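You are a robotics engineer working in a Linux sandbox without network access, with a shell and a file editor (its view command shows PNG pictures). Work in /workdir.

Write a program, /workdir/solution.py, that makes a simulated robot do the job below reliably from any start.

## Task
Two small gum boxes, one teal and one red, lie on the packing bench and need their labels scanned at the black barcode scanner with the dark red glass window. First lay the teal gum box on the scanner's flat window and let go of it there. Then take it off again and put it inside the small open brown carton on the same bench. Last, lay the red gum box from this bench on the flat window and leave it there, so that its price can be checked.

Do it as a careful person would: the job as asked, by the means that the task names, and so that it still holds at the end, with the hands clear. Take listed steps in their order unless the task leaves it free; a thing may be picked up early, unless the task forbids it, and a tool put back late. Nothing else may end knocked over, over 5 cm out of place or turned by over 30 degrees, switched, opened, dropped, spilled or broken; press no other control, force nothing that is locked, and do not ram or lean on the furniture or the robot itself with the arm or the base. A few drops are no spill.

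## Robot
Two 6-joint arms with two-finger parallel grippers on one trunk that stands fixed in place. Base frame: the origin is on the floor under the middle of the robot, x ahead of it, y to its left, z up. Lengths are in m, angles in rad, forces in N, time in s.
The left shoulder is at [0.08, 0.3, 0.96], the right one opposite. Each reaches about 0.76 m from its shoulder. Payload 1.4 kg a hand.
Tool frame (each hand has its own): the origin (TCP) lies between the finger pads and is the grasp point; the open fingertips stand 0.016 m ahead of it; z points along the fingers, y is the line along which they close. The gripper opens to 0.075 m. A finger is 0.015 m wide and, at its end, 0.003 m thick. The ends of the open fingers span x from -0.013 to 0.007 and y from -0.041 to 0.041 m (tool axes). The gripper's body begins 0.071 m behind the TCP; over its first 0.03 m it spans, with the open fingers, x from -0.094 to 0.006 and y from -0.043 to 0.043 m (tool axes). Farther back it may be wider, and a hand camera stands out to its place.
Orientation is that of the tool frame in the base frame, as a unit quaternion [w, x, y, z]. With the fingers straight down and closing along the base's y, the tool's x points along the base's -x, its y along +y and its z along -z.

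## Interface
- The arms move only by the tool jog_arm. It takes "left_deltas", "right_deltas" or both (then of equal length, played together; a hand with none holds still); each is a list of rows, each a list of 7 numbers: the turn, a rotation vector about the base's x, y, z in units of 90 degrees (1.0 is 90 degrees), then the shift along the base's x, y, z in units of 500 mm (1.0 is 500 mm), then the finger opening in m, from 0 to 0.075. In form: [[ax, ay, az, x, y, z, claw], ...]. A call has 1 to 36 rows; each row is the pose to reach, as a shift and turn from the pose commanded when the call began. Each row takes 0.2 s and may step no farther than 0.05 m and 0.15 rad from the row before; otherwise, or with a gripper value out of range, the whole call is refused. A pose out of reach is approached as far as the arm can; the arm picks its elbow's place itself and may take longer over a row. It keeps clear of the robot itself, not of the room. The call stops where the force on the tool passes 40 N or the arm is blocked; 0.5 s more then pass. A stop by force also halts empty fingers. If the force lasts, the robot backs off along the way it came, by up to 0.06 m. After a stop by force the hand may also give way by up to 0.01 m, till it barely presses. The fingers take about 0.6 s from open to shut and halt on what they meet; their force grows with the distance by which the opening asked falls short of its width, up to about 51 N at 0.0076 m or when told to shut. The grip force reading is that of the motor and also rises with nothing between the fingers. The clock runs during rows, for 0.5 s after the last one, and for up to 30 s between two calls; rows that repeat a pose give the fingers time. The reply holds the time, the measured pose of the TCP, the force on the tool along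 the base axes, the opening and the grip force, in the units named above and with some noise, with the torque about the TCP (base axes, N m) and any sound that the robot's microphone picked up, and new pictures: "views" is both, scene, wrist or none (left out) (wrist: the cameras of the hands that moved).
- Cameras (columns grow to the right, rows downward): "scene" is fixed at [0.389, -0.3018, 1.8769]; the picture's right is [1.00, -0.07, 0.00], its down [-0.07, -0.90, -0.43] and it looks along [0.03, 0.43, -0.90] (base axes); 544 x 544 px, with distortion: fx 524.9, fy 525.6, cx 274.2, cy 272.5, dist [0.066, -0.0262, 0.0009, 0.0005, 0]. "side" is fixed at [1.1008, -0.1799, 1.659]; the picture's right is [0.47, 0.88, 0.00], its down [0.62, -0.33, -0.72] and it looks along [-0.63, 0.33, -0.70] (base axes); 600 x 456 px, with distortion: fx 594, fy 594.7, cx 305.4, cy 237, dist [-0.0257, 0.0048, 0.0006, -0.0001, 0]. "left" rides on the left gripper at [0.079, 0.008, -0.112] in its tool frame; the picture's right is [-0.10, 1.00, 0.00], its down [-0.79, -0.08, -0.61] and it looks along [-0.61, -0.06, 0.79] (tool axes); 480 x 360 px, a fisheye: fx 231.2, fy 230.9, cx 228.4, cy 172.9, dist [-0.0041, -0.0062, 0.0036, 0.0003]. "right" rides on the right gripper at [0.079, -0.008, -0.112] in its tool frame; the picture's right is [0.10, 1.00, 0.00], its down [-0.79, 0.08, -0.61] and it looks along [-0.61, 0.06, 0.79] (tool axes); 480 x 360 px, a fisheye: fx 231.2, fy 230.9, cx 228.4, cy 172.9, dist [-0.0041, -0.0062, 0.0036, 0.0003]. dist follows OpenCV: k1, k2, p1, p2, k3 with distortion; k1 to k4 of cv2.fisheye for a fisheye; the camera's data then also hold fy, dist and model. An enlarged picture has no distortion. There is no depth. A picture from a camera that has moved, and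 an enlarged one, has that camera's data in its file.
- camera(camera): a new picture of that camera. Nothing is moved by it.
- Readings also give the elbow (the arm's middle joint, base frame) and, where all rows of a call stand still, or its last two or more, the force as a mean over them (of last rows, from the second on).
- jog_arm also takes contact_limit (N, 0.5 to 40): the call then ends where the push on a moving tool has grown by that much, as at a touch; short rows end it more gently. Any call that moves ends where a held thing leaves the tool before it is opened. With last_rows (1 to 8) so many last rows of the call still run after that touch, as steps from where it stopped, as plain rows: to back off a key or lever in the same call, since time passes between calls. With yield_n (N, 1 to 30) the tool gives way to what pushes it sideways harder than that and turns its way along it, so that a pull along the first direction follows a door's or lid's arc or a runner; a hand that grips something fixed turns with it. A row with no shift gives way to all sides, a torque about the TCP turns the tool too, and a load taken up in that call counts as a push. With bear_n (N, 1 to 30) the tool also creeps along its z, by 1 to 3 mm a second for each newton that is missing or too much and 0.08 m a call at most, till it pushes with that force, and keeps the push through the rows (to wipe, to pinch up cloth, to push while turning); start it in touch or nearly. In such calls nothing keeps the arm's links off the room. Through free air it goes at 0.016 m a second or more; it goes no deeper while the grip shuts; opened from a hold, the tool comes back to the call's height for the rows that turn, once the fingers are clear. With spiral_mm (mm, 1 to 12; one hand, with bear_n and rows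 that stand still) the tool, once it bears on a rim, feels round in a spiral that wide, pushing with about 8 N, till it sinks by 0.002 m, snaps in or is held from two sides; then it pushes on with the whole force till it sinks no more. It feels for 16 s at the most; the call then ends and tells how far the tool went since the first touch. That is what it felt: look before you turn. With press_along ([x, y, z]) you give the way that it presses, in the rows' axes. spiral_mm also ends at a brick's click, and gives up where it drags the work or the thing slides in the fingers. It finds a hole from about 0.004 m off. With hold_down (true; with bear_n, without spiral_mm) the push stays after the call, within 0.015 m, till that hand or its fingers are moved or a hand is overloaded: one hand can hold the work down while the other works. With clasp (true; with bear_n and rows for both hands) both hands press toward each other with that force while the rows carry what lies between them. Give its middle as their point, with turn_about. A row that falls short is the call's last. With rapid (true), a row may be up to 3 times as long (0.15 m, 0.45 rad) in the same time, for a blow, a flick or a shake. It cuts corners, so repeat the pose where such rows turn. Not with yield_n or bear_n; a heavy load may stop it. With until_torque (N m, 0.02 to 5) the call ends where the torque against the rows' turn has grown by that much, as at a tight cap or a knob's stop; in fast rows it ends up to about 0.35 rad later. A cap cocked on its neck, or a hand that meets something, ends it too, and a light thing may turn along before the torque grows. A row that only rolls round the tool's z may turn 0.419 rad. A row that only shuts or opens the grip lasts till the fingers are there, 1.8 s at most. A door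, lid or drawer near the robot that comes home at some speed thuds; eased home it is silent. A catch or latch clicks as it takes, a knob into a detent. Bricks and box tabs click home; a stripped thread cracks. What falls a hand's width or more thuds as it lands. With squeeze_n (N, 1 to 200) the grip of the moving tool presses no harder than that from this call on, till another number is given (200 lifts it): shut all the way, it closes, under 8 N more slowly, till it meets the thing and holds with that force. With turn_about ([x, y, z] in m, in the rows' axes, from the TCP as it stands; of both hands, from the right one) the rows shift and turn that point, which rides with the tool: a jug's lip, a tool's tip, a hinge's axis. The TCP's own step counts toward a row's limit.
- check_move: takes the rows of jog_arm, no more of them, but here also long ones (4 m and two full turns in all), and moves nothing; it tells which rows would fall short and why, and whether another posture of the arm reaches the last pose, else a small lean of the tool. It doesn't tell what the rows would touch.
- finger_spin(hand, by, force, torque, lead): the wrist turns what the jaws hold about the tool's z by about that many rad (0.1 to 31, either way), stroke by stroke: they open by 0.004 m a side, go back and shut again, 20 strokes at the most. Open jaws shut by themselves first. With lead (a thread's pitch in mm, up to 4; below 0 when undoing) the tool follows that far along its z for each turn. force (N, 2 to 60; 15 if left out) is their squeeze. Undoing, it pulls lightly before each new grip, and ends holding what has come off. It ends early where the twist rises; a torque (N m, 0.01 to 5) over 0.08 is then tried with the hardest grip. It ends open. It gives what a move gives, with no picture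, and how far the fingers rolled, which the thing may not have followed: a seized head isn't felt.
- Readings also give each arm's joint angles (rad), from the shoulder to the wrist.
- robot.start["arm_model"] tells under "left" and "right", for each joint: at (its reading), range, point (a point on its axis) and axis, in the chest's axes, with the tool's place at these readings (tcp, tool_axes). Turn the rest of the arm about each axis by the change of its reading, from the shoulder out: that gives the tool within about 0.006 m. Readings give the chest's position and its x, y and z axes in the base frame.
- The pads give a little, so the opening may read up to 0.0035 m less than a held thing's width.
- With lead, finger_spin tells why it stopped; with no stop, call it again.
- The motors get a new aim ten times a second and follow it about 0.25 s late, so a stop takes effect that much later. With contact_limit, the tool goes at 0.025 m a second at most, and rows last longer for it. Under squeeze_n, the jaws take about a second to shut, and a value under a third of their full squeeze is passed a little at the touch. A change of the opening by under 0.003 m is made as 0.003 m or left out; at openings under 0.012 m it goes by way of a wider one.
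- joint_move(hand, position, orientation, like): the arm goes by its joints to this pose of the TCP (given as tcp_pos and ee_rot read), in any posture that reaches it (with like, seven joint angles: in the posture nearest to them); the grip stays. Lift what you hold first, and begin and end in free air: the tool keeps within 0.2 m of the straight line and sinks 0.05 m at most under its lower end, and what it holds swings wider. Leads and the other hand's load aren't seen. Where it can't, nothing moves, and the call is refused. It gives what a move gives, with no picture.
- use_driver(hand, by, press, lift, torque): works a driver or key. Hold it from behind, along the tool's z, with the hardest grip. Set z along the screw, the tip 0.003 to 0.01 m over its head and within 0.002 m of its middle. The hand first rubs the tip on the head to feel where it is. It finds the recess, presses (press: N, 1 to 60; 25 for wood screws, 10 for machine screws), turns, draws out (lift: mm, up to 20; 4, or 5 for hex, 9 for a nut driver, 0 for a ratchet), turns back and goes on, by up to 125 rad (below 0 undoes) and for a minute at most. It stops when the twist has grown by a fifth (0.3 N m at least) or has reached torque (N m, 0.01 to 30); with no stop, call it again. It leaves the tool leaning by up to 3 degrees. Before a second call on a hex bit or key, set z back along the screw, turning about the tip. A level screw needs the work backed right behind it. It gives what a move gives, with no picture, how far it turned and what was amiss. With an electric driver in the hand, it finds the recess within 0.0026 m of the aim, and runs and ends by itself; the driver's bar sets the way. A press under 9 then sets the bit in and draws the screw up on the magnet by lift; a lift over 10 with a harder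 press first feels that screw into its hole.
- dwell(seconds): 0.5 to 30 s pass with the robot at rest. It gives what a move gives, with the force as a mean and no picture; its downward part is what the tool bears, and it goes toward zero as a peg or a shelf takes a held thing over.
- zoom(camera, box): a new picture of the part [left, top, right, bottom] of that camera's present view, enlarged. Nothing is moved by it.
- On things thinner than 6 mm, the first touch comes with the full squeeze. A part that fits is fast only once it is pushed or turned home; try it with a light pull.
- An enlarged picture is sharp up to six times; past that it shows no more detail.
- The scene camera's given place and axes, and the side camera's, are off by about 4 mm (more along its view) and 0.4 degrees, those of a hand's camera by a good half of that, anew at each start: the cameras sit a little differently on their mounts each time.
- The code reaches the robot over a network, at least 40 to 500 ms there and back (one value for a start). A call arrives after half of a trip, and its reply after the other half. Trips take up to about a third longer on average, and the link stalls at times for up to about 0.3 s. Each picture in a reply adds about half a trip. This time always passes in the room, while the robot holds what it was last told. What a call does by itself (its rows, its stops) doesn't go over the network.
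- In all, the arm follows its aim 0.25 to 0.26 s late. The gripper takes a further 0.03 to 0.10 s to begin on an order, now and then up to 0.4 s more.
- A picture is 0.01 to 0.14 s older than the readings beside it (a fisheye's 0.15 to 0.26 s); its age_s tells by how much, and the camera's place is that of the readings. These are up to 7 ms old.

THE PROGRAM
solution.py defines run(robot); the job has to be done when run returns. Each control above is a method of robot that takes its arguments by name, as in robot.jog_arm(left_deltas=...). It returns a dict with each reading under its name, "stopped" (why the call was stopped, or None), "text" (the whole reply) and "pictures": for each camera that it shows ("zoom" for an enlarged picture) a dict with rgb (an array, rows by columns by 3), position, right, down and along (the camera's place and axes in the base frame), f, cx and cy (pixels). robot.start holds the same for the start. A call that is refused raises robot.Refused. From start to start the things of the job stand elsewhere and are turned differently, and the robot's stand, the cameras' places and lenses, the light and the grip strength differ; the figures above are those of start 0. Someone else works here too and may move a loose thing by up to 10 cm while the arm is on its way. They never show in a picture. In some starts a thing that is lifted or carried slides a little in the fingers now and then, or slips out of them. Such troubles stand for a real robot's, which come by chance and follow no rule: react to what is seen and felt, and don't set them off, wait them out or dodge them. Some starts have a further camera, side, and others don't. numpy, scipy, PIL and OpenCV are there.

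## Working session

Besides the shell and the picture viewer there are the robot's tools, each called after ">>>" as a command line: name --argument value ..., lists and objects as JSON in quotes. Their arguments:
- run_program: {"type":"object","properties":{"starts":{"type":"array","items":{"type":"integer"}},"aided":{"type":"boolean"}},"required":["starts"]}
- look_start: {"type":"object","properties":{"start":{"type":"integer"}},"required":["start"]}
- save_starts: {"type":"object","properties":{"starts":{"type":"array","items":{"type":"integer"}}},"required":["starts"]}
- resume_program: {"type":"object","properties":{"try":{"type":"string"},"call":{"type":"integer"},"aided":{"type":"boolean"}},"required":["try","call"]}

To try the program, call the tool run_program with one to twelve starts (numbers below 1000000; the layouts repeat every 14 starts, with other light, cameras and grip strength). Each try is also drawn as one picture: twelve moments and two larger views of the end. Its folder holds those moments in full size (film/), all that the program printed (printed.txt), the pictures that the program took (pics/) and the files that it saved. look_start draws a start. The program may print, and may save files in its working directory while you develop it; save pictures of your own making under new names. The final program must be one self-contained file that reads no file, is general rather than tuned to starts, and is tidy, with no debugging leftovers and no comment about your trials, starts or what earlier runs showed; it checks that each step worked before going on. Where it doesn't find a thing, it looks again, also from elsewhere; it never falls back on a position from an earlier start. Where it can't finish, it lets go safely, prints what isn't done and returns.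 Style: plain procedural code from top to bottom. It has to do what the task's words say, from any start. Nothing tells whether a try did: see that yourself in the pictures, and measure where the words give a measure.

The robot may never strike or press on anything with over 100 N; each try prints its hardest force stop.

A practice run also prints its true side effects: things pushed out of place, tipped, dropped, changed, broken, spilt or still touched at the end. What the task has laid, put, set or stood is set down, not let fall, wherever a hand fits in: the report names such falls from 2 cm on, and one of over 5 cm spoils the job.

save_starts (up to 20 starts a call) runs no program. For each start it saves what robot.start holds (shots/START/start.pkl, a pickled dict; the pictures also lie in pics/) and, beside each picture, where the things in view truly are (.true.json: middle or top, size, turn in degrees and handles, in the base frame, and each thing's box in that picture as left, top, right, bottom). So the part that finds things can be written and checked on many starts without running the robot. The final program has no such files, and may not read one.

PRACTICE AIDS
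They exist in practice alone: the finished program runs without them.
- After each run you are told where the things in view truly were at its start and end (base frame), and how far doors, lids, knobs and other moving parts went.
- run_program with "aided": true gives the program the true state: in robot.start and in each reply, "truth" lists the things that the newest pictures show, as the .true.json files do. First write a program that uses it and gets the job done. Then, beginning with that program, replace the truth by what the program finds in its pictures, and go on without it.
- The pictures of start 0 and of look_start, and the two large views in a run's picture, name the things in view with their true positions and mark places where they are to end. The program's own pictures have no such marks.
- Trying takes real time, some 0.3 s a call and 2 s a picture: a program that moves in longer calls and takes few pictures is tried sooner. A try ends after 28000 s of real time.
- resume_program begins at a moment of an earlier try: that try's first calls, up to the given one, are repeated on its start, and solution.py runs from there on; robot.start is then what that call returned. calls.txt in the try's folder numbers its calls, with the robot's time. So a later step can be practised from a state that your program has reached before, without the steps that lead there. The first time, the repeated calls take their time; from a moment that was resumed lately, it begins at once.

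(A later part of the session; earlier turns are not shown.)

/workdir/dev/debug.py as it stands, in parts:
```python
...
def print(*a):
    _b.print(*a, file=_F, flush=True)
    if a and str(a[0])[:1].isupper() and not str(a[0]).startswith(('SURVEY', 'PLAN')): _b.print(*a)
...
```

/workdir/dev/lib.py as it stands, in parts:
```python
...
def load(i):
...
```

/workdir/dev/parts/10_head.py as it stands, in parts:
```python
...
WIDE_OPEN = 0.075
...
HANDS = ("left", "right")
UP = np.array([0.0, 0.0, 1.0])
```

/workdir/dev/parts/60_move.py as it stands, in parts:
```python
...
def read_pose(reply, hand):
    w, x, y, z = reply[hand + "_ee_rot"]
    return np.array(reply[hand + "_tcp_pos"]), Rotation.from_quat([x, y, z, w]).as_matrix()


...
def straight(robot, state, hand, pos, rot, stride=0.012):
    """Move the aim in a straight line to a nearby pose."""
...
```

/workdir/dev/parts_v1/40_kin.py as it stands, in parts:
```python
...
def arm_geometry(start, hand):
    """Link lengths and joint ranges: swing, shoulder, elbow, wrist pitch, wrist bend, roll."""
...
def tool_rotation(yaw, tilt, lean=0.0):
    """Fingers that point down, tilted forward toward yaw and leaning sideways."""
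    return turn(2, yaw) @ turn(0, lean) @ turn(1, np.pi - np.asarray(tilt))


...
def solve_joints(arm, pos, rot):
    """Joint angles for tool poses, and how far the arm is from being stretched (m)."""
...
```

```bash
cd /workdir && grep -nE "^[0-9]+ 41[0-9]\." runs/013_start28/calls.txt; sed -n 180,235p runs/013_start28/dbg.txt | cut -c1-200; cp solution.py /tmp/sol_debug.py; cat > solution.py <<'E'
def run(robot):
    print(robot.start['text'])
    print({k: v for k, v in robot.start.items() if k not in ('pictures', 'text', 'arm_model', 'truth')})
E
```

```text
171:171 412.3 s jog_arm
172:172 413.5 s jog_arm
173:173 414.7 s jog_arm
174:174 415.9 s jog_arm
175:175 417.1 s jog_arm
176:176 418.2 s jog_arm
177:177 419.3 s jog_arm
The teal box lies in the carton.
PLAN red left bench->scanner cost 6.2 s 0.024 pick 16/52 prsl [0. 0. 0. 0.] put [758 323 915] 5/64
      t=396 l n=20 aim [640 237 941] err [-1  0  8] z 949.3 rot [-0. -0.  1.] F [ 2. -0.  2.] w 74.9 f 0
   LOOK #22 [672 244 889] 17 h0.03 s0.78 t0.34 slant [-0.8  2.5  0. ] shift [ 9  1 14] 1  truth gum [519 -46 884] -107/90 | ord [534 -38 863] -16/0 | gum [660 236 899] -169/39 | ord [534 -38 910] -16/
      t=398 l n=3 aim [649 237 955] err [-3 -1  4] z 959.7 rot [ 0. -1.  1.] F [-6.  1. -1.] w 74.9 f 0
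   LOOK #23 [677 248 888] 18 h0.03 s0.78 t0.36 slant [-1.1  5.5  0. ] shift [ 5  3 -1] 1  truth gum [519 -46 884] -107/90 | ord [534 -38 863] -16/0 | gum [660 236 899] -169/39 | ord [534 -38 910] -16/
      t=399 l n=3 aim [654 240 954] err [-3 -4  4] z 958.0 rot [ 0. -1.  0.] F [-7.  1. -2.] w 74.9 f 0
      t=400 l n=2 aim [654 240 954] err [-3 -4  4] z 958.0 rot [ 0. -1.  0.] F [-8.  1. -1.] w 74.9 f 0
      t=403 l n=7 aim [654 240 894] err [ 0 -4  9] z 902.7 rot [ 0. -1.  1.] F [ 1. -1.  2.] w 74.9 f 0
      t=404 l n=2 aim [654 243 887] err [ 0 -2  8] z 894.9 rot [ 0. -1.  1.] F [-1. -0.  1.] w 74.9 f 0
      t=408 l n=3 aim [654 243 887] err [ 0 -2  5] z 891.8 rot [ 0. -1.  1.] F [-1. -1.  2.] w 39.8 f 12
      t=410 l n=7 aim [654 240 954] err [ -4   0 -13] z 940.6 rot [0. 2. 1.] F [-2.  0. -3.] w 39.8 f 12
   PICK True
      t=412 l n=9 aim [763 323 984] err [-3 -2  3] z 986.4 rot [-0.  0.  1.] F [4. 1. 1.] w 39.8 f 12
      t=414 l n=5 aim [765 323 944] err [-5 -2 22] z 966.1 rot [ 0. -3.  1.] F [ 3. -0.  0.] w 39.8 f 12 TEXT t: 413.5 / left_tcp_pos: [0.7603, 0.3208, 0.9661] / left_ee_rot: [0.513, -0.046, 0.857, 0.
      t=415 l n=2 aim [765 323 940] err [-7 -2  6] z 946.0 rot [ 0. -2.  1.] F [14. -0. -1.] w 39.8 f 12
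      t=416 l n=2 aim [765 323 936] err [-7 -2  8] z 944.6 rot [ 0. -2.  1.] F [ 6.  1. -1.] w 39.8 f 11
      t=417 l n=2 aim [765 323 932] err [-6 -2 10] z 942.0 rot [ 0. -2.  1.] F [ 7.  0. -1.] w 39.8 f 12
      t=418 l n=2 aim [765 323 928] err [-6 -2 10] z 938.6 rot [ 0. -2.  1.] F [ 6. -1. -0.] w 39.8 f 12
      t=419 l n=2 aim [765 323 924] err [-5 -2 14] z 938.6 rot [ 0. -3.  1.] F [5. 0. 0.] w 39.8 f 12
      t=420 l n=2 aim [765 323 920] err [-4 -2 18] z 938.7 rot [ 0. -3.  1.] F [9. 0. 1.] w 39.8 f 12
      t=422 l n=2 aim [765 323 916] err [-4 -1 22] z 938.3 rot [ 0. -4.  1.] F [ 3.  0. -0.] w 39.8 f 12
      t=423 l n=3 aim [765 323 934] err [-5 -2 30] z 964.7 rot [ 0. -4.  1.] F [ 4. -0.  0.] w 39.8 f 12
   LOWER True
The red box did not come to rest where it should.
      t=425 l n=6 aim [765 323 984] err [-6 -2  7] z 991.8 rot [-0. -2.  1.] F [14. -1.  1.] w 39.8 f 11
   PUT False
      t=427 l n=8 aim [654 241 954] err [-3  0 35] z 988.8 rot [ 1. -4.  1.] F [-2.  2.  0.] w 39.8 f 12
      t=429 l n=5 aim [654 241 914] err [-6  1 30] z 944.4 rot [ 1. -4.  1.] F [1. 0. 2.] w 39.8 f 12
      t=430 l n=2 aim [654 241 910] err [-5  1 34] z 943.7 rot [ 1. -4.  1.] F [-0.  0.  1.] w 39.8 f 12
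      t=431 l n=2 aim [654 241 906] err [-6  1 31] z 937.5 rot [ 1. -4.  1.] F [0. 0. 1.] w 39.8 f 11
      t=432 l n=2 aim [654 241 902] err [-6  1 32] z 934.4 rot [ 1. -4.  1.] F [-1.  0.  1.] w 39.8 f 12
      t=434 l n=2 aim [654 241 898] err [-6  1 32] z 929.7 rot [ 1. -4.  1.] F [0. 1. 2.] w 39.8 f 12
      t=435 l n=2 aim [654 241 894] err [-5  0 33] z 927.5 rot [ 1. -4.  1.] F [1. 0. 1.] w 39.8 f 12
      t=436 l n=2 aim [654 241 890] err [-6  0 34] z 923.9 rot [ 1. -4.  1.] F [0. 0. 1.] w 39.8 f 12
      t=437 l n=2 aim [654 241 886] err [-5  0 34] z 920.5 rot [ 1. -4.  1.] F [1. 0. 1.] w 39.8 f 12
      t=438 l n=2 aim [654 241 882] err [-5  0 33] z 915.1 rot [ 1. -4.  1.] F [ 3. -0.  1.] w 39.8 f 12
      t=439 l n=2 aim [654 241 878] err [-5  0 32] z 910.5 rot [ 1. -4.  1.] F [ 0. -0.  1.] w 39.8 f 12
      t=440 l n=2 aim [654 241 874] err [-5  0 32] z 906.5 rot [ 1. -4.  1.] F [0. 0. 1.] w 39.8 f 11
      t=442 l n=2 aim [654 241 870] err [-5 -1 32] z 902.0 rot [ 1. -4.  1.] F [1. 0. 2.] w 39.8 f 11
      t=443 l n=2 aim [654 241 866] err [-5 -1 33] z 899.3 rot [ 1. -4.  1.] F [0. 1. 1.] w 39.8 f 11
      t=444 l n=2 aim [654 241 862] err [-6  0 33] z 894.6 rot [ 1. -4.  1.] F [-1.  0.  1.] w 39.8 f 12
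      t=445 l n=2 aim [654 241 858] err [-4 -1 35] z 892.9 rot [ 1. -4.  1.] F [0. 0. 2.] w 39.8 f 12
      t=446 l n=2 aim [654 241 854] err [-3 -1 39] z 892.6 rot [ 1. -5.  1.] F [1. 0. 2.] w 39.8 f 11
      t=447 l n=2 aim [654 241 850] err [-1 -1 42] z 892.0 rot [ 1. -5.  1.] F [1. 1. 4.] w 39.8 f 11
      t=449 l n=5 aim [654 241 888] err [-7  0 13] z 901.1 rot [ 2. -2.  1.] F [-1.  1. -3.] w 39.8 f 12
   LOWER True
      t=451 l n=3 aim [654 241 888] err [-7  0 13] z 901.4 rot [ 1. -2.  1.] F [-2.  0. -2.] w 74.6 f 0
      t=453 l n=7 aim [654 241 954] err [-4 -1 17] z 971.4 rot [ 1. -3.  1.] F [-1.  1. -2.] w 74.6 f 0
      t=454 l n=2 aim [654 241 954] err [-4 -1 17] z 971.5 rot [ 1. -3.  1.] F [ 0.  1. -2.] w 74.6 f 0
   LOOK #24 [682 257 902] 18 h0.03 s0.77 t0.85 slant [-1.4  0.8 -0. ] shift [ 5  9 14] 2  truth gum [519 -46 884] -107/90 | ord [534 -38 863] -16/0 | gum [649 245 896] -169/34 | ord [534 -38 910] -16/
   PUT True
      t=456 l n=4 aim [ 654  241 1010] err [-4 -1 16] z 1026.4 rot [ 1. -3.  1.] F [ 4.  0. -0.] w 74.6 f 0
      t=461 l n=19 aim [ 260  460 1040] err [-1  0 26] z 1066.2 rot [ 3. -3.  1.] F [3. 1. 2.] w 74.6 f 0
SURVEY #26 True 
   scanner: [771 289 900] 4 h0.15 s0.78 t0.00 
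```

>>> resume_program --try "013_start28" --call 172

```text
start 28: the program ran to its end; ended at 396 s after 0 calls; force stops 0; side effects: heap gum is still touched; heap gum doesn't lie flat; picture: runs/014_start28/film.png
truly, at the start (base frame, m): gum box middle [0.334, 0.095, 0.875], turned -61.0 degrees; price checker window top [0.772, 0.285, 0.9], turned -86.0 degrees; order carton top [0.534, -0.039, 0.863], turned -16.0 degrees; gum box middle [0.514, 0.197, 0.875], turned 127.0 degrees; turkish delight box middle [0.63, 0.48, 0.88], turned -90.0 degrees; order carton middle [0.534, -0.039, 0.91], turned -16.0 degrees; turkish delight box middle [0.63, 0.68, 0.88], turned -90.0 degrees
truly, at the end (base frame, m): gum box middle [0.517, -0.041, 0.884], turned -105.0 degrees; price checker window top [0.772, 0.285, 0.9], turned -86.0 degrees; order carton top [0.534, -0.039, 0.863], turned -16.0 degrees; gum box middle [0.76, 0.316, 0.968], turned -178.0 degrees; price checker middle [0.801, 0.287, 0.97], turned -86.0 degrees; date coder power switch middle [0.803, 0.51, 0.886], turned to 0.0 degrees (shut 0.0, open 90.0); turkish delight box middle [0.63, 0.48, 0.88], turned -90.0 degrees; price checker cord middle [1.016, 0.244, 0.939]; date coder lever middle [0.95, 0.57, 1.092], turned to 42.0 degrees (shut 42.0, open -3.0); tape feeder tape roll middle [1.02, 0.105, 1.068], turned to 0.0 degrees (shut 0.0, open 360.0); date coder cord middle [1.084, 0.478, 0.915]; tape feeder lever middle [0.98, 0.006, 1.039], turned to -0.0 degrees (shut 0.0, open 70.0); turkish delight box middle [0.63, 0.68, 0.88], turned -90.0 degrees; order carton middle [0.534, -0.039, 0.91], turned -16.0 degrees
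truly, parts that move: date coder power switch turns from 0 (shut) to 90 (open) degrees: 0 at the start, 0 to 0 on the way, 0 at the end; date coder lever turns from 42 (shut) to -3 (open) degrees: 42 at the start, 42 to 42 on the way, 42 at the end; tape feeder tape roll turns from 0 (shut) to 360 (open) degrees: 0 at the start, 0 to 0 on the way, 0 at the end; tape feeder lever turns from 0 (shut) to 70 (open) degrees: -0 at the start, -0 to -0 on the way, -0 at the end
t: 395.8
left_tcp_pos: [0.7574, 0.3201, 0.962]
left_ee_rot: [0.504, -0.044, 0.862, 0.028]
left_ft_force: [-7.4, -0.5, -0.4]
left_moment: [0.05, -0.07, 0.02]
left_grip_width: 0.0398
left_finger_force: 12.2
left_joint angles: [-0.012, 1.204, 0.0, 0.351, 0.531, 1.651, 0.042]
left_elbow: [0.326, 0.303, 1.0551]
left hand out of reach, approached as far as the arm can: row 3 (row 3: the arm is stretched; short by 0.01 m and 0.017 rad)
right_tcp_pos: [0.4471, -0.5292, 1.0252]
right_ee_rot: [0.17, -0.037, 0.984, 0.018]
right_ft_force: [0.7, -0.8, -0.1]
right_moment: [-0.04, -0.02, -0.04]
right_grip_width: 0.0746
right_finger_force: 0.1
right_joint angles: [-0.562, 0.717, 0.0, 0.646, 1.511, 1.349, -0.607]
right_elbow: [0.224, -0.403, 1.159]
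left joints allow a turn about the tool's z of: [2.094, -1.92]
chest position: [0.0001, -0.0, 0.96]
chest axes: [[1.0, 0.0, 0.0], [0.0, 1.0, 0.0], [0.0, 0.0, 1.0]]
{'stopped': None, 't': 395.8, 'left_tcp_pos': [0.7574, 0.3201, 0.962], 'left_ee_rot': [0.504, -0.044, 0.862, 0.028], 'left_ft_force': [-7.4, -0.5, -0.4], 'left_moment': [0.05, -0.07, 0.02], 'left_grip_width': 0.0398, 'left_finger_force': 12.2, 'left_joint angles': [-0.012, 1.204, 0.0, 0.351, 0.531, 1.651, 0.042], 'left_elbow': [0.326, 0.303, 1.0551], 'left hand out of reach, approached as far as the arm can': 'row 3 (row 3: the arm is stretched; short by 0.01 m and 0.017 rad)', 'right_tcp_pos': [0.4471, -0.5292, 1.0252], 'right_ee_rot': [0.17, -0.037, 0.984, 0.018], 'right_ft_force': [0.7, -0.8, -0.1], 'right_moment': [-0.04, -0.02, -0.04], 'right_grip_width': 0.0746, 'right_finger_force': 0.1, 'right_joint angles': [-0.562, 0.717, 0.0, 0.646, 1.511, 1.349, -0.607], 'right_elbow': [0.224, -0.403, 1.159], "left joints allow a turn about the tool's z of": [2.094, -1.92], 'chest position': [0.0001, -0.0, 0.96], 'chest axes': [[1.0, 0.0, 0.0], [0.0, 1.0, 0.0], [0.0, 0.0, 1.0]]}
```

```bash
cd /workdir && python3 - <<'E'
import glob,re,numpy as np
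for f in sorted(glob.glob('runs/0*/dbg.txt')):
    if '013_' in f: continue
    L=open(f).read().split('\n')
    for i,l in enumerate(L):
        m=re.search(r'err \[([^\]]*)\]',l)
        if m:
            e=np.array(m.group(1).split(),float)
            if np.linalg.norm(e)>19.5:
                nxt=[re.search(r'err \[[^\]]*\]',x).group(0) for x in L[i+1:i+8] if ' err [' in x]
                print(f[5:17],l.strip()[:95],'->',' '.join(nxt[:5]).replace('err ',''))
E
```

```text
009_start0/d t=88 l n=7 aim [758 311 981] err [ -2   0 -23] z 958.2 rot [-0.  2.  0.] F [ 1.  1. -3.] w 39.3 -> [0 4 2] [1 3 2] [2 2 4] [3 1 7] [ 5  0 10]
009_start0/d t=109 l n=2 aim [368 116 861] err [ 7 -4 20] z 880.7 rot [-2. -2.  0.] F [-2.  3.  9.] w 39.3 f -> [ 8 -6 23] [ 6 -4  5] [12 -3  7] [-3 -1 -5] [-3 -1 -5]
009_start0/d t=110 l n=2 aim [368 116 857] err [ 8 -6 23] z 879.8 rot [-3. -2. -0.] F [-2.  3. 10.] w 39.3 f -> [ 6 -4  5] [12 -3  7] [-3 -1 -5] [-3 -1 -5]
009_start1/d t=92 l n=7 aim [744 317 984] err [ -2   0 -21] z 962.7 rot [0. 2. 0.] F [-4. -1. -3.] w 39.3 f  -> [-2  1 -9] [-2  0  1] [-2  0  1] [-1  0  3] [ 2 -1  6]
009_start1/d t=104 l n=2 aim [536 210 863] err [10 -2 18] z 881.3 rot [-1. -3. -0.] F [-1.  0.  3.] w 39.3 f -> [10 -2 19] [11 -3 23] [14 -3 27] [17 -3 30] [ 9 -2  6]
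009_start1/d t=105 l n=2 aim [536 210 859] err [10 -2 19] z 878.4 rot [-1. -3. -0.] F [-0.  1.  4.] w 39.3 f -> [11 -3 23] [14 -3 27] [17 -3 30] [ 9 -2  6] [ 7 -3  6]
009_start1/d t=106 l n=2 aim [536 210 855] err [11 -3 23] z 877.8 rot [-1. -4. -0.] F [-1.  0.  5.] w 39.3 f -> [14 -3 27] [17 -3 30] [ 9 -2  6] [ 7 -3  6] [ -2   0 -10]
009_start1/d t=107 l n=2 aim [536 210 851] err [14 -3 27] z 877.5 rot [-1. -5. -0.] F [-1.  0.  7.] w 39.3 f -> [17 -3 30] [ 9 -2  6] [ 7 -3  6] [ -2   0 -10] [ -2   0 -10]
009_start1/d t=108 l n=2 aim [536 210 847] err [17 -3 30] z 877.2 rot [-1. -5.  0.] F [-1.  0.  7.] w 39.3 f -> [ 9 -2  6] [ 7 -3  6] [ -2   0 -10] [ -2   0 -10]
009_start2/d t=82 l n=7 aim [753 215 977] err [ -3   0 -22] z 955.3 rot [1. 2. 0.] F [17. -2.  0.] w 38.9 f  -> [-2  0 -3] [-1  0  3] [-1 -1  3] [-1 -1  4] [-1 -2  4]
009_start5/d t=99 l n=7 aim [741 200 993] err [ -1   0 -23] z 969.4 rot [0. 2. 0.] F [ 1. -1. -3.] w 39.2 f  -> [-1  1  1] [-2  0  2] [-1  0  2] [-1  0  2] [-1 -1  2]
009_start5/d t=114 l n=2 aim [373  10 861] err [ 6 -2 21] z 882.1 rot [-1. -3.  1.] F [-2. -0.  7.] w 39.2 f -> [ 7 -2 25] [ 9 -2 28] [ 7 -2  6] [ 2 -1  3] [ 0  2 -7]
009_start5/d t=115 l n=2 aim [373  10 857] err [ 7 -2 25] z 881.6 rot [-1. -3.  1.] F [-2.  0.  9.] w 39.2 f -> [ 9 -2 28] [ 7 -2  6] [ 2 -1  3] [ 0  2 -7] [ 0  2 -6]
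009_start5/d t=116 l n=2 aim [373  10 853] err [ 9 -2 28] z 881.2 rot [-1. -4.  1.] F [-3.  0.  9.] w 39.2 f -> [ 7 -2  6] [ 2 -1  3] [ 0  2 -7] [ 0  2 -6]
009_start6/d t=34 l n=3 aim [335 185 885] err [17 -7 18] z 903.0 rot [-2. -5. -1.] F [3. 0. 5.] w 0.0 f 28 -> [ 22 -11  26] [ 24 -10  25] [-2  0 -4] [-1  0 -3] [ 1 -1  0]
009_start6/d t=35 l n=3 aim [325 190 876] err [ 22 -11  26] z 902.0 rot [-3. -7. -2.] F [ 2. -1.  8.] w 0.0  -> [ 24 -10  25] [-2  0 -4] [-1  0 -3] [ 1 -1  0]
009_start6/d t=36 l n=2 aim [324 194 876] err [ 24 -10  25] z 901.8 rot [-3. -7. -2.] F [ 2. -2.  7.] w 0.0  -> [-2  0 -4] [-1  0 -3] [ 1 -1  0]
009_start6/d t=112 l n=7 aim [736 302 974] err [ -2   0 -22] z 951.6 rot [ 0.  2. -0.] F [ 4. -1. -2.] w 39. -> [0 3 2] [0 3 2] [1 3 2] [1 3 2] [1 3 2]
009_start6/d t=131 l n=2 aim [363 115 857] err [ 6 -2 20] z 877.0 rot [-2. -1.  0.] F [-2.  4. 11.] w 39.2 f -> [ 5 -1  4] [12 -2  6] [-2  0 -5] [-2  0 -5]
010_start10/ t=101 l n=7 aim [744 209 989] err [ -3   0 -23] z 965.7 rot [0. 3. 0.] F [ 1. -0. -4.] w 39.2 f -> [0 0 0] [ 0  0 -6] [ 4 -1  0] [-2  1  0]
010_start11/ t=96 l n=7 aim [751 217 982] err [ -2   0 -22] z 960.1 rot [ 0.  2. -0.] F [ 4. -1. -3.] w 39.1 -> [-1  0  2] [ 0 -1  3] [ 1 -2  6] [ 2 -3  9] [ 4 -4 11]
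010_start11/ t=110 l n=2 aim [378  33 863] err [ 8 -6 20] z 882.9 rot [-2. -3.  1.] F [-1. -0.  7.] w 39.1 f -> [10 -7 24] [ 7 -4  5] [1 1 0] [ 0  3 -5] [ 0  3 -5]
010_start11/ t=112 l n=2 aim [378  33 859] err [10 -7 24] z 882.6 rot [-2. -4.  1.] F [-2.  2.  8.] w 39.1 f -> [ 7 -4  5] [1 1 0] [ 0  3 -5] [ 0  3 -5]
010_start12/ t=48 l n=2 aim [769 266 938] err [ -8  -2 -27] z 911.1 rot [ 0.  3. -0.] F [ 4. -1. -4.] w 39.5 -> [ -4  -2 -18] [ -3  -3 -14] [ 0 -2  6] [-2 -2 -4] [ 1 -3  9]
010_start12/ t=67 l n=4 aim [740 263 974] err [ -3   1 -22] z 952.5 rot [ 0.  3. -0.] F [-1.  0. -2.] w 74.9 -> [  3   0 -15] [3 0 2]
010_start12/ t=121 l n=2 aim [367 100 850] err [ 5 -5 22] z 871.6 rot [-2. -1. -0.] F [-1.  4. 11.] w 39.1 f -> [ 4 -4  4] [ 7 -3  6] [-1  0 -6] [-1  0 -5]
010_start13/ t=137 l n=7 aim [746 201 991] err [ -2   0 -22] z 969.0 rot [ 0.  2. -0.] F [ 3. -0. -2.] w 39. -> [ 0 -2 -4] [-1  0  0] [-1  0  1] [-1  0  2] [ 1 -2  5]
010_start13/ t=153 l n=2 aim [374  38 865] err [ 9 -5 20] z 885.6 rot [-2. -3.  0.] F [-2. -0.  7.] w 39.1 f -> [10 -6 24] [ 7 -2  5] [2 2 1] [ 0  2 -5] [ 0  2 -5]
010_start13/ t=154 l n=2 aim [374  38 861] err [10 -6 24] z 885.5 rot [-2. -4.  1.] F [-2.  0.  8.] w 39.1 f -> [ 7 -2  5] [2 2 1] [ 0  2 -5] [ 0  2 -5]
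010_start4/d t=172 l n=2 aim [391 -12 876] err [ 8 -6 18] z 893.9 rot [-2. -2. -0.] F [-0.  1.  4.] w 39.0 f -> [ 8 -6 18] [ 8 -6 18] [ 9 -6 22] [11 -7 26] [13 -9 29]
010_start4/d t=173 l n=2 aim [391 -12 872] err [ 8 -6 18] z 890.1 rot [-2. -2.  0.] F [0. 1. 3.] w 39.0 f 14 -> [ 8 -6 18] [ 9 -6 22] [11 -7 26] [13 -9 29] [ 9 -4  6]
010_start4/d t=174 l n=2 aim [391 -12 868] err [ 8 -6 18] z 886.4 rot [-2. -3.  0.] F [0. 1. 5.] w 39.0 f 15 -> [ 9 -6 22] [11 -7 26] [13 -9 29] [ 9 -4  6] [4 0 2]
010_start4/d t=176 l n=2 aim [391 -12 864] err [ 9 -6 22] z 886.2 rot [-2. -3.  0.] F [-2.  2.  7.] w 39.0 f -> [11 -7 26] [13 -9 29] [ 9 -4  6] [4 0 2] [ 1  2 -4]
010_start4/d t=177 l n=2 aim [391 -12 860] err [11 -7 26] z 886.1 rot [-3. -3.  0.] F [-0.  1.  7.] w 39.0 f -> [13 -9 29] [ 9 -4  6] [4 0 2] [ 1  2 -4] [ 1  2 -4]
010_start4/d t=178 l n=2 aim [391 -12 856] err [13 -9 29] z 885.7 rot [-3. -4.  0.] F [-0.  1.  8.] w 39.0 f -> [ 9 -4  6] [4 0 2] [ 1  2 -4] [ 1  2 -4]
010_start7/d t=92 l n=7 aim [748 209 978] err [ -3   0 -21] z 957.0 rot [ 0.  2. -0.] F [ 1. -0. -2.] w 39.3 -> [0 0 0] [  1  -1 -11] [ 3  2 -1]
010_start7/d t=128 r n=2 aim [599  67 869] err [10  4 19] z 887.7 rot [ 2. -2.  0.] F [5. 2. 4.] w 75.0 f 0 -> [13  6 20] [11  3 17] [ -2  -3 -19] [0 0 0]
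010_start7/d t=129 r n=2 aim [594  65 867] err [13  6 20] z 887.4 rot [ 3. -3.  0.] F [7. 4. 2.] w 75.0 f 0 -> [11  3 17] [ -2  -3 -19] [0 0 0] [ 1  1 -8]
010_start7/d t=132 r n=3 aim [594  65 867] err [11  3 17] z 883.9 rot [ 2. -3. -0.] F [2. 1. 1.] w 44.5 f 11 -> [ -2  -3 -19] [0 0 0] [ 1  1 -8] [1 0 3]
010_start8/d t=111 l n=7 aim [739 307 989] err [ -3   0 -22] z 966.7 rot [0. 3. 0.] F [ 5. -1. -0.] w 39.4 f -> [-2  2 -4] [-2  0  3] [-3  0  1] [-2  0  3] [-2  0  4]
010_start8/d t=125 l n=2 aim [559 119 869] err [ 7 -3 18] z 887.1 rot [-1. -2.  0.] F [-2. -0.  4.] w 39.4 f -> [ 8 -3 20] [ 9 -4 21] [10 -4 25] [13 -5 29] [16 -6 33]
010_start8/d t=126 l n=2 aim [559 119 865] err [ 8 -3 20] z 885.2 rot [-1. -3. -0.] F [-1.  0.  3.] w 39.4 f -> [ 9 -4 21] [10 -4 25] [13 -5 29] [16 -6 33] [ 9 -3  6]
010_start8/d t=127 l n=2 aim [559 119 861] err [ 9 -4 21] z 882.6 rot [-1. -3. -0.] F [-1. -0.  5.] w 39.4 f -> [10 -4 25] [13 -5 29] [16 -6 33] [ 9 -3  6] [ 4 -1  2]
010_start8/d t=128 l n=2 aim [559 119 857] err [10 -4 25] z 882.6 rot [-1. -3.  0.] F [-2. -0.  6.] w 39.4 f -> [13 -5 29] [16 -6 33] [ 9 -3  6] [ 4 -1  2] [ -1   2 -11]
010_start8/d t=129 l n=2 aim [559 119 853] err [13 -5 29] z 882.1 rot [-2. -4.  0.] F [-0.  1.  7.] w 39.4 f -> [16 -6 33] [ 9 -3  6] [ 4 -1  2] [ -1   2 -11] [ -1   2 -11]
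010_start8/d t=130 l n=2 aim [559 119 849] err [16 -6 33] z 881.7 rot [-2. -5. -0.] F [-0.  0.  7.] w 39.4 f -> [ 9 -3  6] [ 4 -1  2] [ -1   2 -11] [ -1   2 -11]
010_start9/d t=107 l n=2 aim [371  74 857] err [ 9 -4 17] z 873.9 rot [-2. -3. -0.] F [-1.  1.  7.] w 39.2 f -> [11 -7 21] [13 -9 24] [ 8 -6  5] [10 -4  6] [-2  0 -5]
010_start9/d t=108 l n=2 aim [371  74 853] err [11 -7 21] z 873.5 rot [-2. -3. -0.] F [-1.  2.  8.] w 39.2 f -> [13 -9 24] [ 8 -6  5] [10 -4  6] [-2  0 -5] [-2  0 -5]
010_start9/d t=109 l n=2 aim [371  74 849] err [13 -9 24] z 872.9 rot [-3. -3. -1.] F [-1.  2.  9.] w 39.2 f -> [ 8 -6  5] [10 -4  6] [-2  0 -5] [-2  0 -5]
011_start10/ t=55 l n=2 aim [743 210 904] err [ 6 -4 19] z 923.4 rot [-0. -3. -0.] F [ 6. -3.  3.] w 39.2 f  -> [ 7 -4 23] [ 2 -3  7] [ 2 -4  7] [  0   0 -14] [  1   2 -10]
011_start10/ t=56 l n=2 aim [743 210 900] err [ 7 -4 23] z 923.1 rot [-1. -3. -0.] F [ 6. -2.  4.] w 39.2 f  -> [ 2 -3  7] [ 2 -4  7] [  0   0 -14] [  1   2 -10]
011_start10/ t=102 l n=7 aim [742 203 988] err [ -2   1 -22] z 966.7 rot [ 1.  2. -0.] F [-2. -0. -4.] w 39. -> [1 4 3] [1 3 2] [0 2 2] [0 3 2] [1 2 2]
011_start10/ t=122 l n=2 aim [372  67 864] err [ 5 -4 19] z 883.0 rot [-2. -1. -0.] F [-1.  1.  7.] w 39.2 f -> [ 6 -6 23] [ 5 -5  5] [0 0 1] [-3  0 -6] [-3  0 -5]
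011_start10/ t=123 l n=2 aim [372  67 860] err [ 6 -6 23] z 882.5 rot [-3. -2. -0.] F [-1.  2.  8.] w 39.2 f -> [ 5 -5  5] [0 0 1] [-3  0 -6] [-3  0 -5]
011_start14/ t=101 l n=7 aim [738 310 982] err [ -4  -1 -22] z 959.8 rot [0. 2. 0.] F [-1. -1. -3.] w 40.8 f -> [-1  3  1] [0 2 1] [1 3 1] [1 3 1] [2 2 3]
011_start14/ t=123 l n=2 aim [372 134 859] err [ 5 -4 20] z 878.7 rot [-2. -1.  0.] F [-1.  2.  9.] w 39.4 f -> [ 3 -3  4] [10 -3  6] [-2  0 -5] [-2  0 -5]
011_start15/ t=240 l n=2 aim [377 142 858] err [ 4 -2 21] z 878.8 rot [-2. -1.  1.] F [-0.  2.  9.] w 39.4 f -> [ 2 -1  5] [ 1 -1  4] [-1  0 -3] [-1  0 -3]
011_start16/ t=92 l n=7 aim [749 217 978] err [ -2   0 -20] z 957.7 rot [ 0.  2. -0.] F [ 3. -1. -2.] w 39.1 -> [ 1  1 -7] [-2  2  0] [-1  1  0] [-2  1  1] [-1  1  2]
011_start17/ t=124 l n=7 aim [760 228 990] err [  0   1 -20] z 970.0 rot [ 0.  2. -0.] F [ 2.  0. -2.] w 75. -> [  1   2 -13] [  1   1 -13] [ 1  2 -1]
011_start17/ t=189 l n=6 aim [764 230 989] err [ -1   1 -21] z 968.3 rot [ 0.  2. -0.] F [ 7. -0. -1.] w 39. -> [ -3   3 -20] [-2  1 -2] [-1  2  0] [ 0  1 -3]
011_start17/ t=191 l n=3 aim [764 228 989] err [ -3   3 -20] z 969.4 rot [ 0.  2. -0.] F [-13.   1.  -4.] w  -> [-2  1 -2] [-1  2  0] [ 0  1 -3] [0 1 1] [2 1 5]
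011_start17/ t=237 l n=7 aim [761 229 990] err [ -2   0 -25] z 965.7 rot [ 0.  3. -0.] F [ 2. -1. -2.] w 39. -> [ -2   0 -21] [-3  0 -2] [-3 -1 -1] [-1 -1  1]
011_start17/ t=238 l n=3 aim [761 229 990] err [ -2   0 -21] z 969.0 rot [ 0.  2. -0.] F [-2.  0. -3.] w 39. -> [-3  0 -2] [-3 -1 -1] [-1 -1  1] [ -4   0 -16] [ -1  -1 -14]
011_start17/ t=292 l n=7 aim [780 226 993] err [ -1   1 -26] z 967.5 rot [0. 3. 0.] F [ 2. -0. -2.] w 39.2 f -> [ -1   2 -18] [-4  2 -4] [-8  4 -9] [-12   5 -12]
011_start17/ t=297 l n=2 aim [791 218 965] err [-15   6 -14] z 950.5 rot [ 0.  1. -0.] F [-3.  1. -0.] w 39. -> [-16   6 -29] [-15   5 -26] [-13   5 -23] [-13   6 -20] [-13   5 -17]
011_start17/ t=298 l n=2 aim [791 218 961] err [-16   6 -29] z 932.4 rot [ 0.  2. -0.] F [ 8. -1. -1.] w 39. -> [-15   5 -26] [-13   5 -23] [-13   6 -20] [-13   5 -17] [-12   5 -13]
011_start17/ t=299 l n=2 aim [791 218 957] err [-15   5 -26] z 930.5 rot [ 0.  2. -0.] F [ 1. -1.  0.] w 39. -> [-13   5 -23] [-13   6 -20] [-13   5 -17] [-12   5 -13] [-10   5  -9]
011_start17/ t=300 l n=2 aim [791 218 953] err [-13   5 -23] z 929.6 rot [ 0.  1. -0.] F [10. -1. -1.] w 39. -> [-13   6 -20] [-13   5 -17] [-12   5 -13] [-10   5  -9] [-10   5  -6]
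011_start17/ t=301 l n=2 aim [791 218 949] err [-13   6 -20] z 928.9 rot [ 0.  1. -0.] F [10. -0. -0.] w 39. -> [-13   5 -17] [-12   5 -13] [-10   5  -9] [-10   5  -6] [-9  5 -2]
011_start17/ t=302 l n=2 aim [791 218 945] err [-13   5 -17] z 928.2 rot [ 0.  0. -0.] F [10. -1.  0.] w 39. -> [-12   5 -13] [-10   5  -9] [-10   5  -6] [-9  5 -2] [-8  5  2]
011_start17/ t=315 l n=8 aim [779 223 993] err [-11   3 -20] z 972.9 rot [-0. -2. -0.] F [ 9. -1. -2.] w 75. -> [-13   3 -21] [-13   4 -27] [-10   4 -11]
011_start17/ t=316 l n=4 aim [754 226 993] err [-13   3 -21] z 971.8 rot [-0. -2. -0.] F [ 8. -0.  0.] w 75. -> [-13   4 -27] [-10   4 -11]
011_start17/ t=317 l n=2 aim [ 754  226 1010] err [-13   4 -27] z 982.7 rot [ 0. -2. -0.] F [-5. -0. -2.] w  -> [-10   4 -11]
011_start17/ t=349 l n=7 aim [779 226 989] err [-14   4 -28] z 960.9 rot [-1. -1. -0.] F [10. -0. -0.] w 39. -> [-14   4 -31] [-15   6  -7] [-15   8 -11] [-15   7  -9]
011_start17/ t=350 l n=4 aim [778 223 989] err [-14   4 -31] z 957.9 rot [-0. -1. -1.] F [11. -1. -1.] w 39. -> [-15   6  -7] [-15   8 -11] [-15   7  -9] [-14   6  -6] [-14   6  -8]
011_start17/ t=353 l n=3 aim [793 218 955] err [-15   8 -11] z 944.1 rot [-1. -3. -0.] F [-15.   1.  -2.] w  -> [-15   7  -9] [-14   6  -6] [-14   6  -8] [-14   6 -12] [-14   6 -14]
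011_start17/ t=358 l n=2 aim [793 215 944] err [-14   6 -14] z 930.2 rot [-1. -2. -0.] F [4. 1. 1.] w 39.2 f -> [-13   5 -12] [-12   6  -9] [-10   5  -5] [-10   6  -2] [-9  6  2]
011_start17/ t=370 l n=7 aim [778 223 989] err [-13   3 -22] z 966.4 rot [-1. -2. -0.] F [ 9. -1. -0.] w 75. -> [-12   3 -22] [-13   3 -26] [-10   5 -12]
011_start17/ t=372 l n=4 aim [753 228 989] err [-12   3 -22] z 966.4 rot [-1. -2. -0.] F [ 8. -0.  1.] w 75. -> [-13   3 -26] [-10   5 -12]
011_start17/ t=373 l n=3 aim [ 753  228 1010] err [-13   3 -26] z 984.2 rot [-1. -2. -0.] F [ 3. -1. -2.] w  -> [-10   5 -12]
011_start17/ t=404 l n=7 aim [781 223 990] err [-14   3 -29] z 961.0 rot [-1. -1.  0.] F [ 9. -1.  0.] w 39. -> [-14   6 -29] [-16   6 -13] [-15   6 -10] [-15   6  -8]
011_start17/ t=405 l n=3 aim [781 222 990] err [-14   6 -29] z 960.6 rot [-0. -1. -0.] F [ 0.  1. -3.] w 39. -> [-16   6 -13] [-15   6 -10] [-15   6  -8] [-14   6  -5] [-15   6  -8]
011_start17/ t=407 l n=5 aim [781 222 950] err [-16   6 -13] z 937.2 rot [-0. -3. -0.] F [-9.  1.  0.] w 39. -> [-15   6 -10] [-15   6  -8] [-14   6  -5] [-15   6  -8] [-14   6  -7]
011_start17/ t=420 l n=2 aim [796 216 915] err [-13   5  14] z 928.9 rot [-1. -4. -0.] F [ 3. -0.  7.] w 39. -> [-13   5   5] [-13   5   6] [-13   3 -22] [-13   3 -21]
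011_start17/ t=425 l n=7 aim [781 222 990] err [-13   3 -22] z 968.5 rot [-0. -2. -0.] F [ 2. -0. -1.] w 75. -> [-13   3 -21] [-13   3 -27] [-11   5 -10]
011_start17/ t=426 l n=4 aim [756 226 990] err [-13   3 -21] z 969.1 rot [-0. -2. -0.] F [ 7. -2. -1.] w 75. -> [-13   3 -27] [-11   5 -10]
011_start17/ t=427 l n=2 aim [ 756  226 1010] err [-13   3 -27] z 982.9 rot [-0. -2. -0.] F [-5. -0. -3.] w  -> [-11   5 -10]
011_start17/ t=458 l n=7 aim [782 220 990] err [-16   4 -30] z 959.7 rot [-0. -1. -0.] F [13. -1. -1.] w 39. -> [-15   5 -31] [-16   5 -10] [-15   5  -8] [-15   5  -9]
011_start17/ t=460 l n=3 aim [781 219 990] err [-15   5 -31] z 959.3 rot [ 0. -1. -0.] F [ 6. -0. -1.] w 39. -> [-16   5 -10] [-15   5  -8] [-15   5  -9] [-15   5  -6] [-15   5  -4]
011_start17/ t=461 l n=5 aim [781 219 950] err [-16   5 -10] z 940.0 rot [-0. -3. -0.] F [-8.  1. -2.] w 39. -> [-15   5  -8] [-15   5  -9] [-15   5  -6] [-15   5  -4] [-16   5  -8]
011_start17/ t=478 l n=7 aim [781 219 990] err [-12   3 -24] z 966.1 rot [-0. -2. -0.] F [ 8. -1. -1.] w 75. -> [-13   2 -21] [-13   4 -27] [-10   6 -10]
011_start17/ t=480 l n=4 aim [757 223 990] err [-13   2 -21] z 968.4 rot [-0. -2. -0.] F [ 8. -1. -1.] w 75. -> [-13   4 -27] [-10   6 -10]
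011_start17/ t=481 l n=3 aim [ 757  223 1010] err [-13   4 -27] z 983.4 rot [-0. -2.  0.] F [-0.  0. -3.] w  -> [-10   6 -10]
011_start17/ t=513 l n=7 aim [784 215 992] err [-13   5 -31] z 961.9 rot [-0. -1.  0.] F [ 4. -1. -0.] w 40. -> [-14   5 -31] [-14   5  -7] [-14   5  -9] [-14   5  -9]
011_start17/ t=514 l n=4 aim [784 215 990] err [-14   5 -31] z 958.8 rot [-1. -1. -0.] F [ 9.  0. -1.] w 40. -> [-14   5  -7] [-14   5  -9] [-14   5  -9] [-12   5  -7] [-12   5  -4]
011_start17/ t=531 l n=7 aim [784 215 990] err [-12   3 -20] z 969.6 rot [-0. -2. -0.] F [10. -0.  0.] w 75. -> [-12   4 -22] [-12   5 -27] [-13   6  -9]
011_start17/ t=532 l n=4 aim [759 218 990] err [-12   4 -22] z 967.7 rot [-0. -2. -0.] F [ 8. -1. -2.] w 75. -> [-12   5 -27] [-13   6  -9]
011_start17/ t=533 l n=3 aim [ 759  218 1010] err [-12   5 -27] z 982.5 rot [-0. -2. -0.] F [ 1. -0. -2.] w  -> [-13   6  -9]
011_start18/ t=185 l n=7 aim [740 109 991] err [ -2   0 -23] z 968.3 rot [ 1.  2. -0.] F [-1.  1. -3.] w 39. -> [-1  0 -1] [-2  1  2] [-1  1  2] [-1 -1  4] [ 0 -1  7]
011_start19/ t=118 l n=7 aim [741 121 992] err [ -1   1 -23] z 968.7 rot [ 1.  2. -0.] F [ 1. -0. -2.] w 39. -> [0 1 1] [-1  1  1] [-1  1  1] [-1  1  2] [ 0 -1  5]
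011_start19/ t=135 l n=2 aim [370  28 860] err [ 8 -6 20] z 880.0 rot [-2. -2.  0.] F [-2.  1.  6.] w 39.2 f -> [ 8 -6 23] [10 -7 27] [ 8 -5  6] [6 5 7] [ 1  3 -6]
011_start19/ t=136 l n=2 aim [370  28 856] err [ 8 -6 23] z 879.5 rot [-2. -3.  1.] F [-3.  2.  8.] w 39.2 f -> [10 -7 27] [ 8 -5  6] [6 5 7] [ 1  3 -6] [ 1  3 -6]
011_start19/ t=137 l n=2 aim [370  28 852] err [10 -7 27] z 879.0 rot [-2. -4.  1.] F [-2.  1. 10.] w 39.2 f -> [ 8 -5  6] [6 5 7] [ 1  3 -6] [ 1  3 -6]
011_start20/ t=204 l n=2 aim [363 119 858] err [ 5 -3 19] z 876.9 rot [-1. -1.  0.] F [-0.  3. 10.] w 39.3 f -> [ 5 -3 23] [ 4 -3  5] [ 6 -2  6] [-2  0 -4] [-2  0 -4]
011_start20/ t=205 l n=2 aim [363 119 854] err [ 5 -3 23] z 876.6 rot [-2. -1.  0.] F [-2.  3. 11.] w 39.3 f -> [ 4 -3  5] [ 6 -2  6] [-2  0 -4] [-2  0 -4]
011_start21/ t=83 l n=7 aim [751 215 981] err [ -1   1 -21] z 959.9 rot [ 0.  2. -0.] F [ 6. -0. -1.] w 39.1 -> [ 3  0 -5] [ 0 -1  1] [ 0 -1  2] [ 2 -1  5] [ 4 -2  8]
011_start21/ t=97 l n=2 aim [398  67 862] err [10 -6 19] z 881.3 rot [-2. -3.  0.] F [-1.  1.  7.] w 39.1 f  -> [12 -7 23] [14 -8 26] [ 9 -4  5] [ 5 -2  1] [ 0  2 -8]
011_start21/ t=98 l n=2 aim [398  67 858] err [12 -7 23] z 881.1 rot [-2. -4.  1.] F [-2.  1.  7.] w 39.1 f  -> [14 -8 26] [ 9 -4  5] [ 5 -2  1] [ 0  2 -8] [ 0  2 -8]
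011_start21/ t=99 l n=2 aim [398  67 854] err [14 -8 26] z 880.5 rot [-2. -4.  1.] F [-2.  0.  7.] w 39.1 f  -> [ 9 -4  5] [ 5 -2  1] [ 0  2 -8] [ 0  2 -8]
011_start22/ t=101 l n=7 aim [740 314 985] err [ -2   0 -22] z 962.6 rot [0. 2. 0.] F [8. 0. 0.] w 39.1 f 12 -> [-1  1  1] [-1  2  3] [-1  1  3] [-1  1  3] [-2  1  3]
011_start22/ t=121 l n=2 aim [554 134 861] err [10 -2 18] z 879.0 rot [-1. -3.  0.] F [-1.  0.  3.] w 39.1 f -> [10 -3 21] [11 -3 25] [14 -4 28] [ 9 -2  6] [ 6 -7  6]
011_start22/ t=122 l n=2 aim [554 134 857] err [10 -3 21] z 877.8 rot [-1. -3.  0.] F [-2.  0.  5.] w 39.1 f -> [11 -3 25] [14 -4 28] [ 9 -2  6] [ 6 -7  6] [-1 -2 -9]
011_start22/ t=123 l n=2 aim [554 134 853] err [11 -3 25] z 877.6 rot [-1. -4.  0.] F [-2.  1.  6.] w 39.1 f -> [14 -4 28] [ 9 -2  6] [ 6 -7  6] [-1 -2 -9] [-1 -2 -9]
011_start22/ t=124 l n=2 aim [554 134 849] err [14 -4 28] z 877.2 rot [-1. -5.  0.] F [-2. -1.  5.] w 39.1 f -> [ 9 -2  6] [ 6 -7  6] [-1 -2 -9] [-1 -2 -9]
011_start23/ t=95 l n=7 aim [745 208 971] err [ -1   0 -21] z 949.5 rot [ 0.  2. -0.] F [ 7. -1. -1.] w 39.2 -> [0 2 1] [-1  2  2] [-1  2  2] [2 0 5] [ 3 -1  8]
011_start23/ t=110 l n=2 aim [387  71 856] err [ 8 -7 17] z 873.6 rot [-2. -2. -0.] F [0. 2. 6.] w 39.2 f 12 -> [ 9 -8 21] [ 11 -10  25] [ 13 -11  28] [ 8 -8  6] [13 -5  7]
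011_start23/ t=111 l n=2 aim [387  71 852] err [ 9 -8 21] z 873.2 rot [-2. -3. -0.] F [-1.  1.  8.] w 39.2 f -> [ 11 -10  25] [ 13 -11  28] [ 8 -8  6] [13 -5  7] [-3  1 -8]
011_start23/ t=112 l n=2 aim [387  71 848] err [ 11 -10  25] z 872.9 rot [-3. -3. -1.] F [-0.  1.  8.] w 39. -> [ 13 -11  28] [ 8 -8  6] [13 -5  7] [-3  1 -8] [-3  1 -7]
011_start23/ t=113 l n=2 aim [387  71 844] err [ 13 -11  28] z 872.2 rot [-4. -4. -1.] F [-1.  1.  9.] w 39. -> [ 8 -8  6] [13 -5  7] [-3  1 -8] [-3  1 -7]
011_start24/ t=104 l n=7 aim [750 213 990] err [ -2   0 -22] z 968.4 rot [0. 3. 0.] F [ 4. -0. -1.] w 39.3 f -> [-1  0  2] [ 2 -3  6] [ 6 -6  9] [ 7 -8  8] [ 7 -6 10]
011_start24/ t=119 l n=2 aim [384  56 872] err [ 7 -7 19] z 890.4 rot [-1. -2.  0.] F [-1. -0.  7.] w 39.3 f -> [ 8 -6 22] [ 9 -6 26] [ 7 -5  5] [2 0 2] [-2  2 -6]
011_start24/ t=120 l n=2 aim [384  56 868] err [ 8 -6 22] z 890.0 rot [-1. -3.  0.] F [-2. -1.  8.] w 39.3 f -> [ 9 -6 26] [ 7 -5  5] [2 0 2] [-2  2 -6] [-2  2 -6]
011_start24/ t=122 l n=2 aim [384  56 864] err [ 9 -6 26] z 889.8 rot [-1. -3.  0.] F [-2.  0. 10.] w 39.3 f -> [ 7 -5  5] [2 0 2] [-2  2 -6] [-2  2 -6]
012_start29/ t=93 l n=6 aim [624 347 926] err [ 9 -2 20] z 946.0 rot [-0. -3. -0.] F [7. 0. 7.] w 39.4 f 9 -> [ 4 -2 12] [ 0 -2  6] [  0  -1 -13] [ 2  1 -1]
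```

```bash
cd /workdir && cat dev/parts/*.py > solution.py && cat >> solution.py <<'E'


def run(robot):
    start = robot.start
    state = {"arms": {hand: arm_geometry(start, hand) for hand in HANDS},
             "aim": {hand: read_pose(start, hand) for hand in HANDS},
             "opening": {hand: WIDE_OPEN for hand in HANDS}, "offset": {}, "reply": start}
    hand = "left"
    home = np.array([0.42, 0.33, 0.92]), tool_rotation(0.0, 0.3)
    state["opening"][hand] = 0.02
    def show(tag):
        p, R = read_pose(state["reply"], hand); a, A = state["aim"][hand]
        extra = [k for k in state["reply"] if k.startswith("left ") or k.startswith("right ")]
        print(tag, "aim", np.rint(a * 1000), "err", np.rint((p - a) * 1000), np.degrees(Rotation.from_matrix(R @ A.T).as_rotvec()).round(1), state["reply"]["left_ft_force"], extra)
    straight(robot, state, hand, *home); show("home")
    for depth in (0.862, 0.858, 0.855, 0.852, 0.848, 0.842):
        straight(robot, state, hand, np.array([0.42, 0.33, depth]), home[1], 0.005); show("down")
        straight(robot, state, hand, *home); show("  up")
    x, y, z, w = Rotation.from_matrix(home[1]).as_quat()
    state["reply"] = robot.joint_move(hand=hand, position=home[0].tolist(), orientation=[w, x, y, z]); show("joint_move")
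    print(state["reply"]["t"])
    straight(robot, state, hand, home[0] + 0.03 * UP, home[1]); show("  up")
    straight(robot, state, hand, *home); show("  home")
    print(state["reply"]["text"])
E
python3 - <<'E'
import json,glob
for s in range(14):
    t=json.load(open(glob.glob(f'/workdir/shots/{s}/pics/*scene.true.json')[0]))
    t=t if isinstance(t,list) else t.get('things',t)
    print(s,[(x['name'][:5],x.get('centre',x.get('top'))) for x in t if x['name'] in('gum box',)])
E
```

```text
0 [('gum b', [0.334, 0.095, 0.875]), ('gum b', [0.514, 0.197, 0.875])]
1 [('gum b', [0.38, 0.135, 0.875]), ('gum b', [0.569, 0.11, 0.875])]
2 [('gum b', [0.384, 0.138, 0.875]), ('gum b', [0.525, 0.196, 0.875])]
3 [('gum b', [0.338, 0.059, 0.875]), ('gum b', [0.487, 0.186, 0.875])]
4 [('gum b', [0.402, -0.066, 0.875]), ('gum b', [0.532, -0.068, 0.875])]
5 [('gum b', [0.351, 0.134, 0.875]), ('gum b', [0.537, 0.053, 0.875])]
6 [('gum b', [0.35, 0.166, 0.875]), ('gum b', [0.486, 0.288, 0.875])]
7 [('gum b', [0.432, 0.138, 0.875]), ('gum b', [0.586, 0.141, 0.875])]
8 [('gum b', [0.382, 0.116, 0.875]), ('gum b', [0.435, 0.264, 0.875])]
9 [('gum b', [0.359, 0.058, 0.875]), ('gum b', [0.516, 0.032, 0.875])]
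10 [('gum b', [0.365, 0.102, 0.875]), ('gum b', [0.548, 0.124, 0.875])]
11 [('gum b', [0.378, 0.067, 0.875]), ('gum b', [0.534, 0.073, 0.875])]
12 [('gum b', [0.34, 0.111, 0.875]), ('gum b', [0.473, 0.183, 0.875])]
13 [('gum b', [0.352, 0.071, 0.875]), ('gum b', [0.45, 0.157, 0.875])]
```

```bash
cd /workdir && cat dev/parts/*.py > solution.py && cat >> solution.py <<'E'


def run(robot):
    start = robot.start
    state = {"arms": {hand: arm_geometry(start, hand) for hand in HANDS},
             "aim": {hand: read_pose(start, hand) for hand in HANDS},
             "opening": {hand: WIDE_OPEN for hand in HANDS}, "offset": {}, "reply": start}
    hand = "left"
    home = np.array([0.6, 0.3, 1.06]), tool_rotation(0.0, 1.0)
    def show(tag):
        p, R = read_pose(state["reply"], hand); a, A = state["aim"][hand]
        extra = [state["reply"][k] for k in state["reply"] if "reach" in k]
        print(tag, round(state["reply"]["t"]), np.rint(a * 1000), "err", np.rint((p - a) * 1000), np.degrees(Rotation.from_matrix(R @ A.T).as_rotvec()).round(1), extra)
    def reset():
        x, y, z, w = Rotation.from_matrix(home[1]).as_quat()
        state["reply"] = robot.joint_move(hand=hand, position=home[0].tolist(), orientation=[w, x, y, z]); state["aim"][hand] = home; show("joint_move")
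    straight(robot, state, hand, np.array([0.4, 0.3, 1.06]), tool_rotation(0, 0.5))
    straight(robot, state, hand, *home); show("home")
    for x in (0.77, 0.785, 0.8, 0.83):
        far = np.array([x, 0.3, 1.06])
        print("spare", solve_joints(state["arms"][hand], far, home[1])[1].round(4))
        straight(robot, state, hand, far, home[1]); show("far")
        straight(robot, state, hand, *home); show("  back")
        reset()
E
```

```text
(no output)
```

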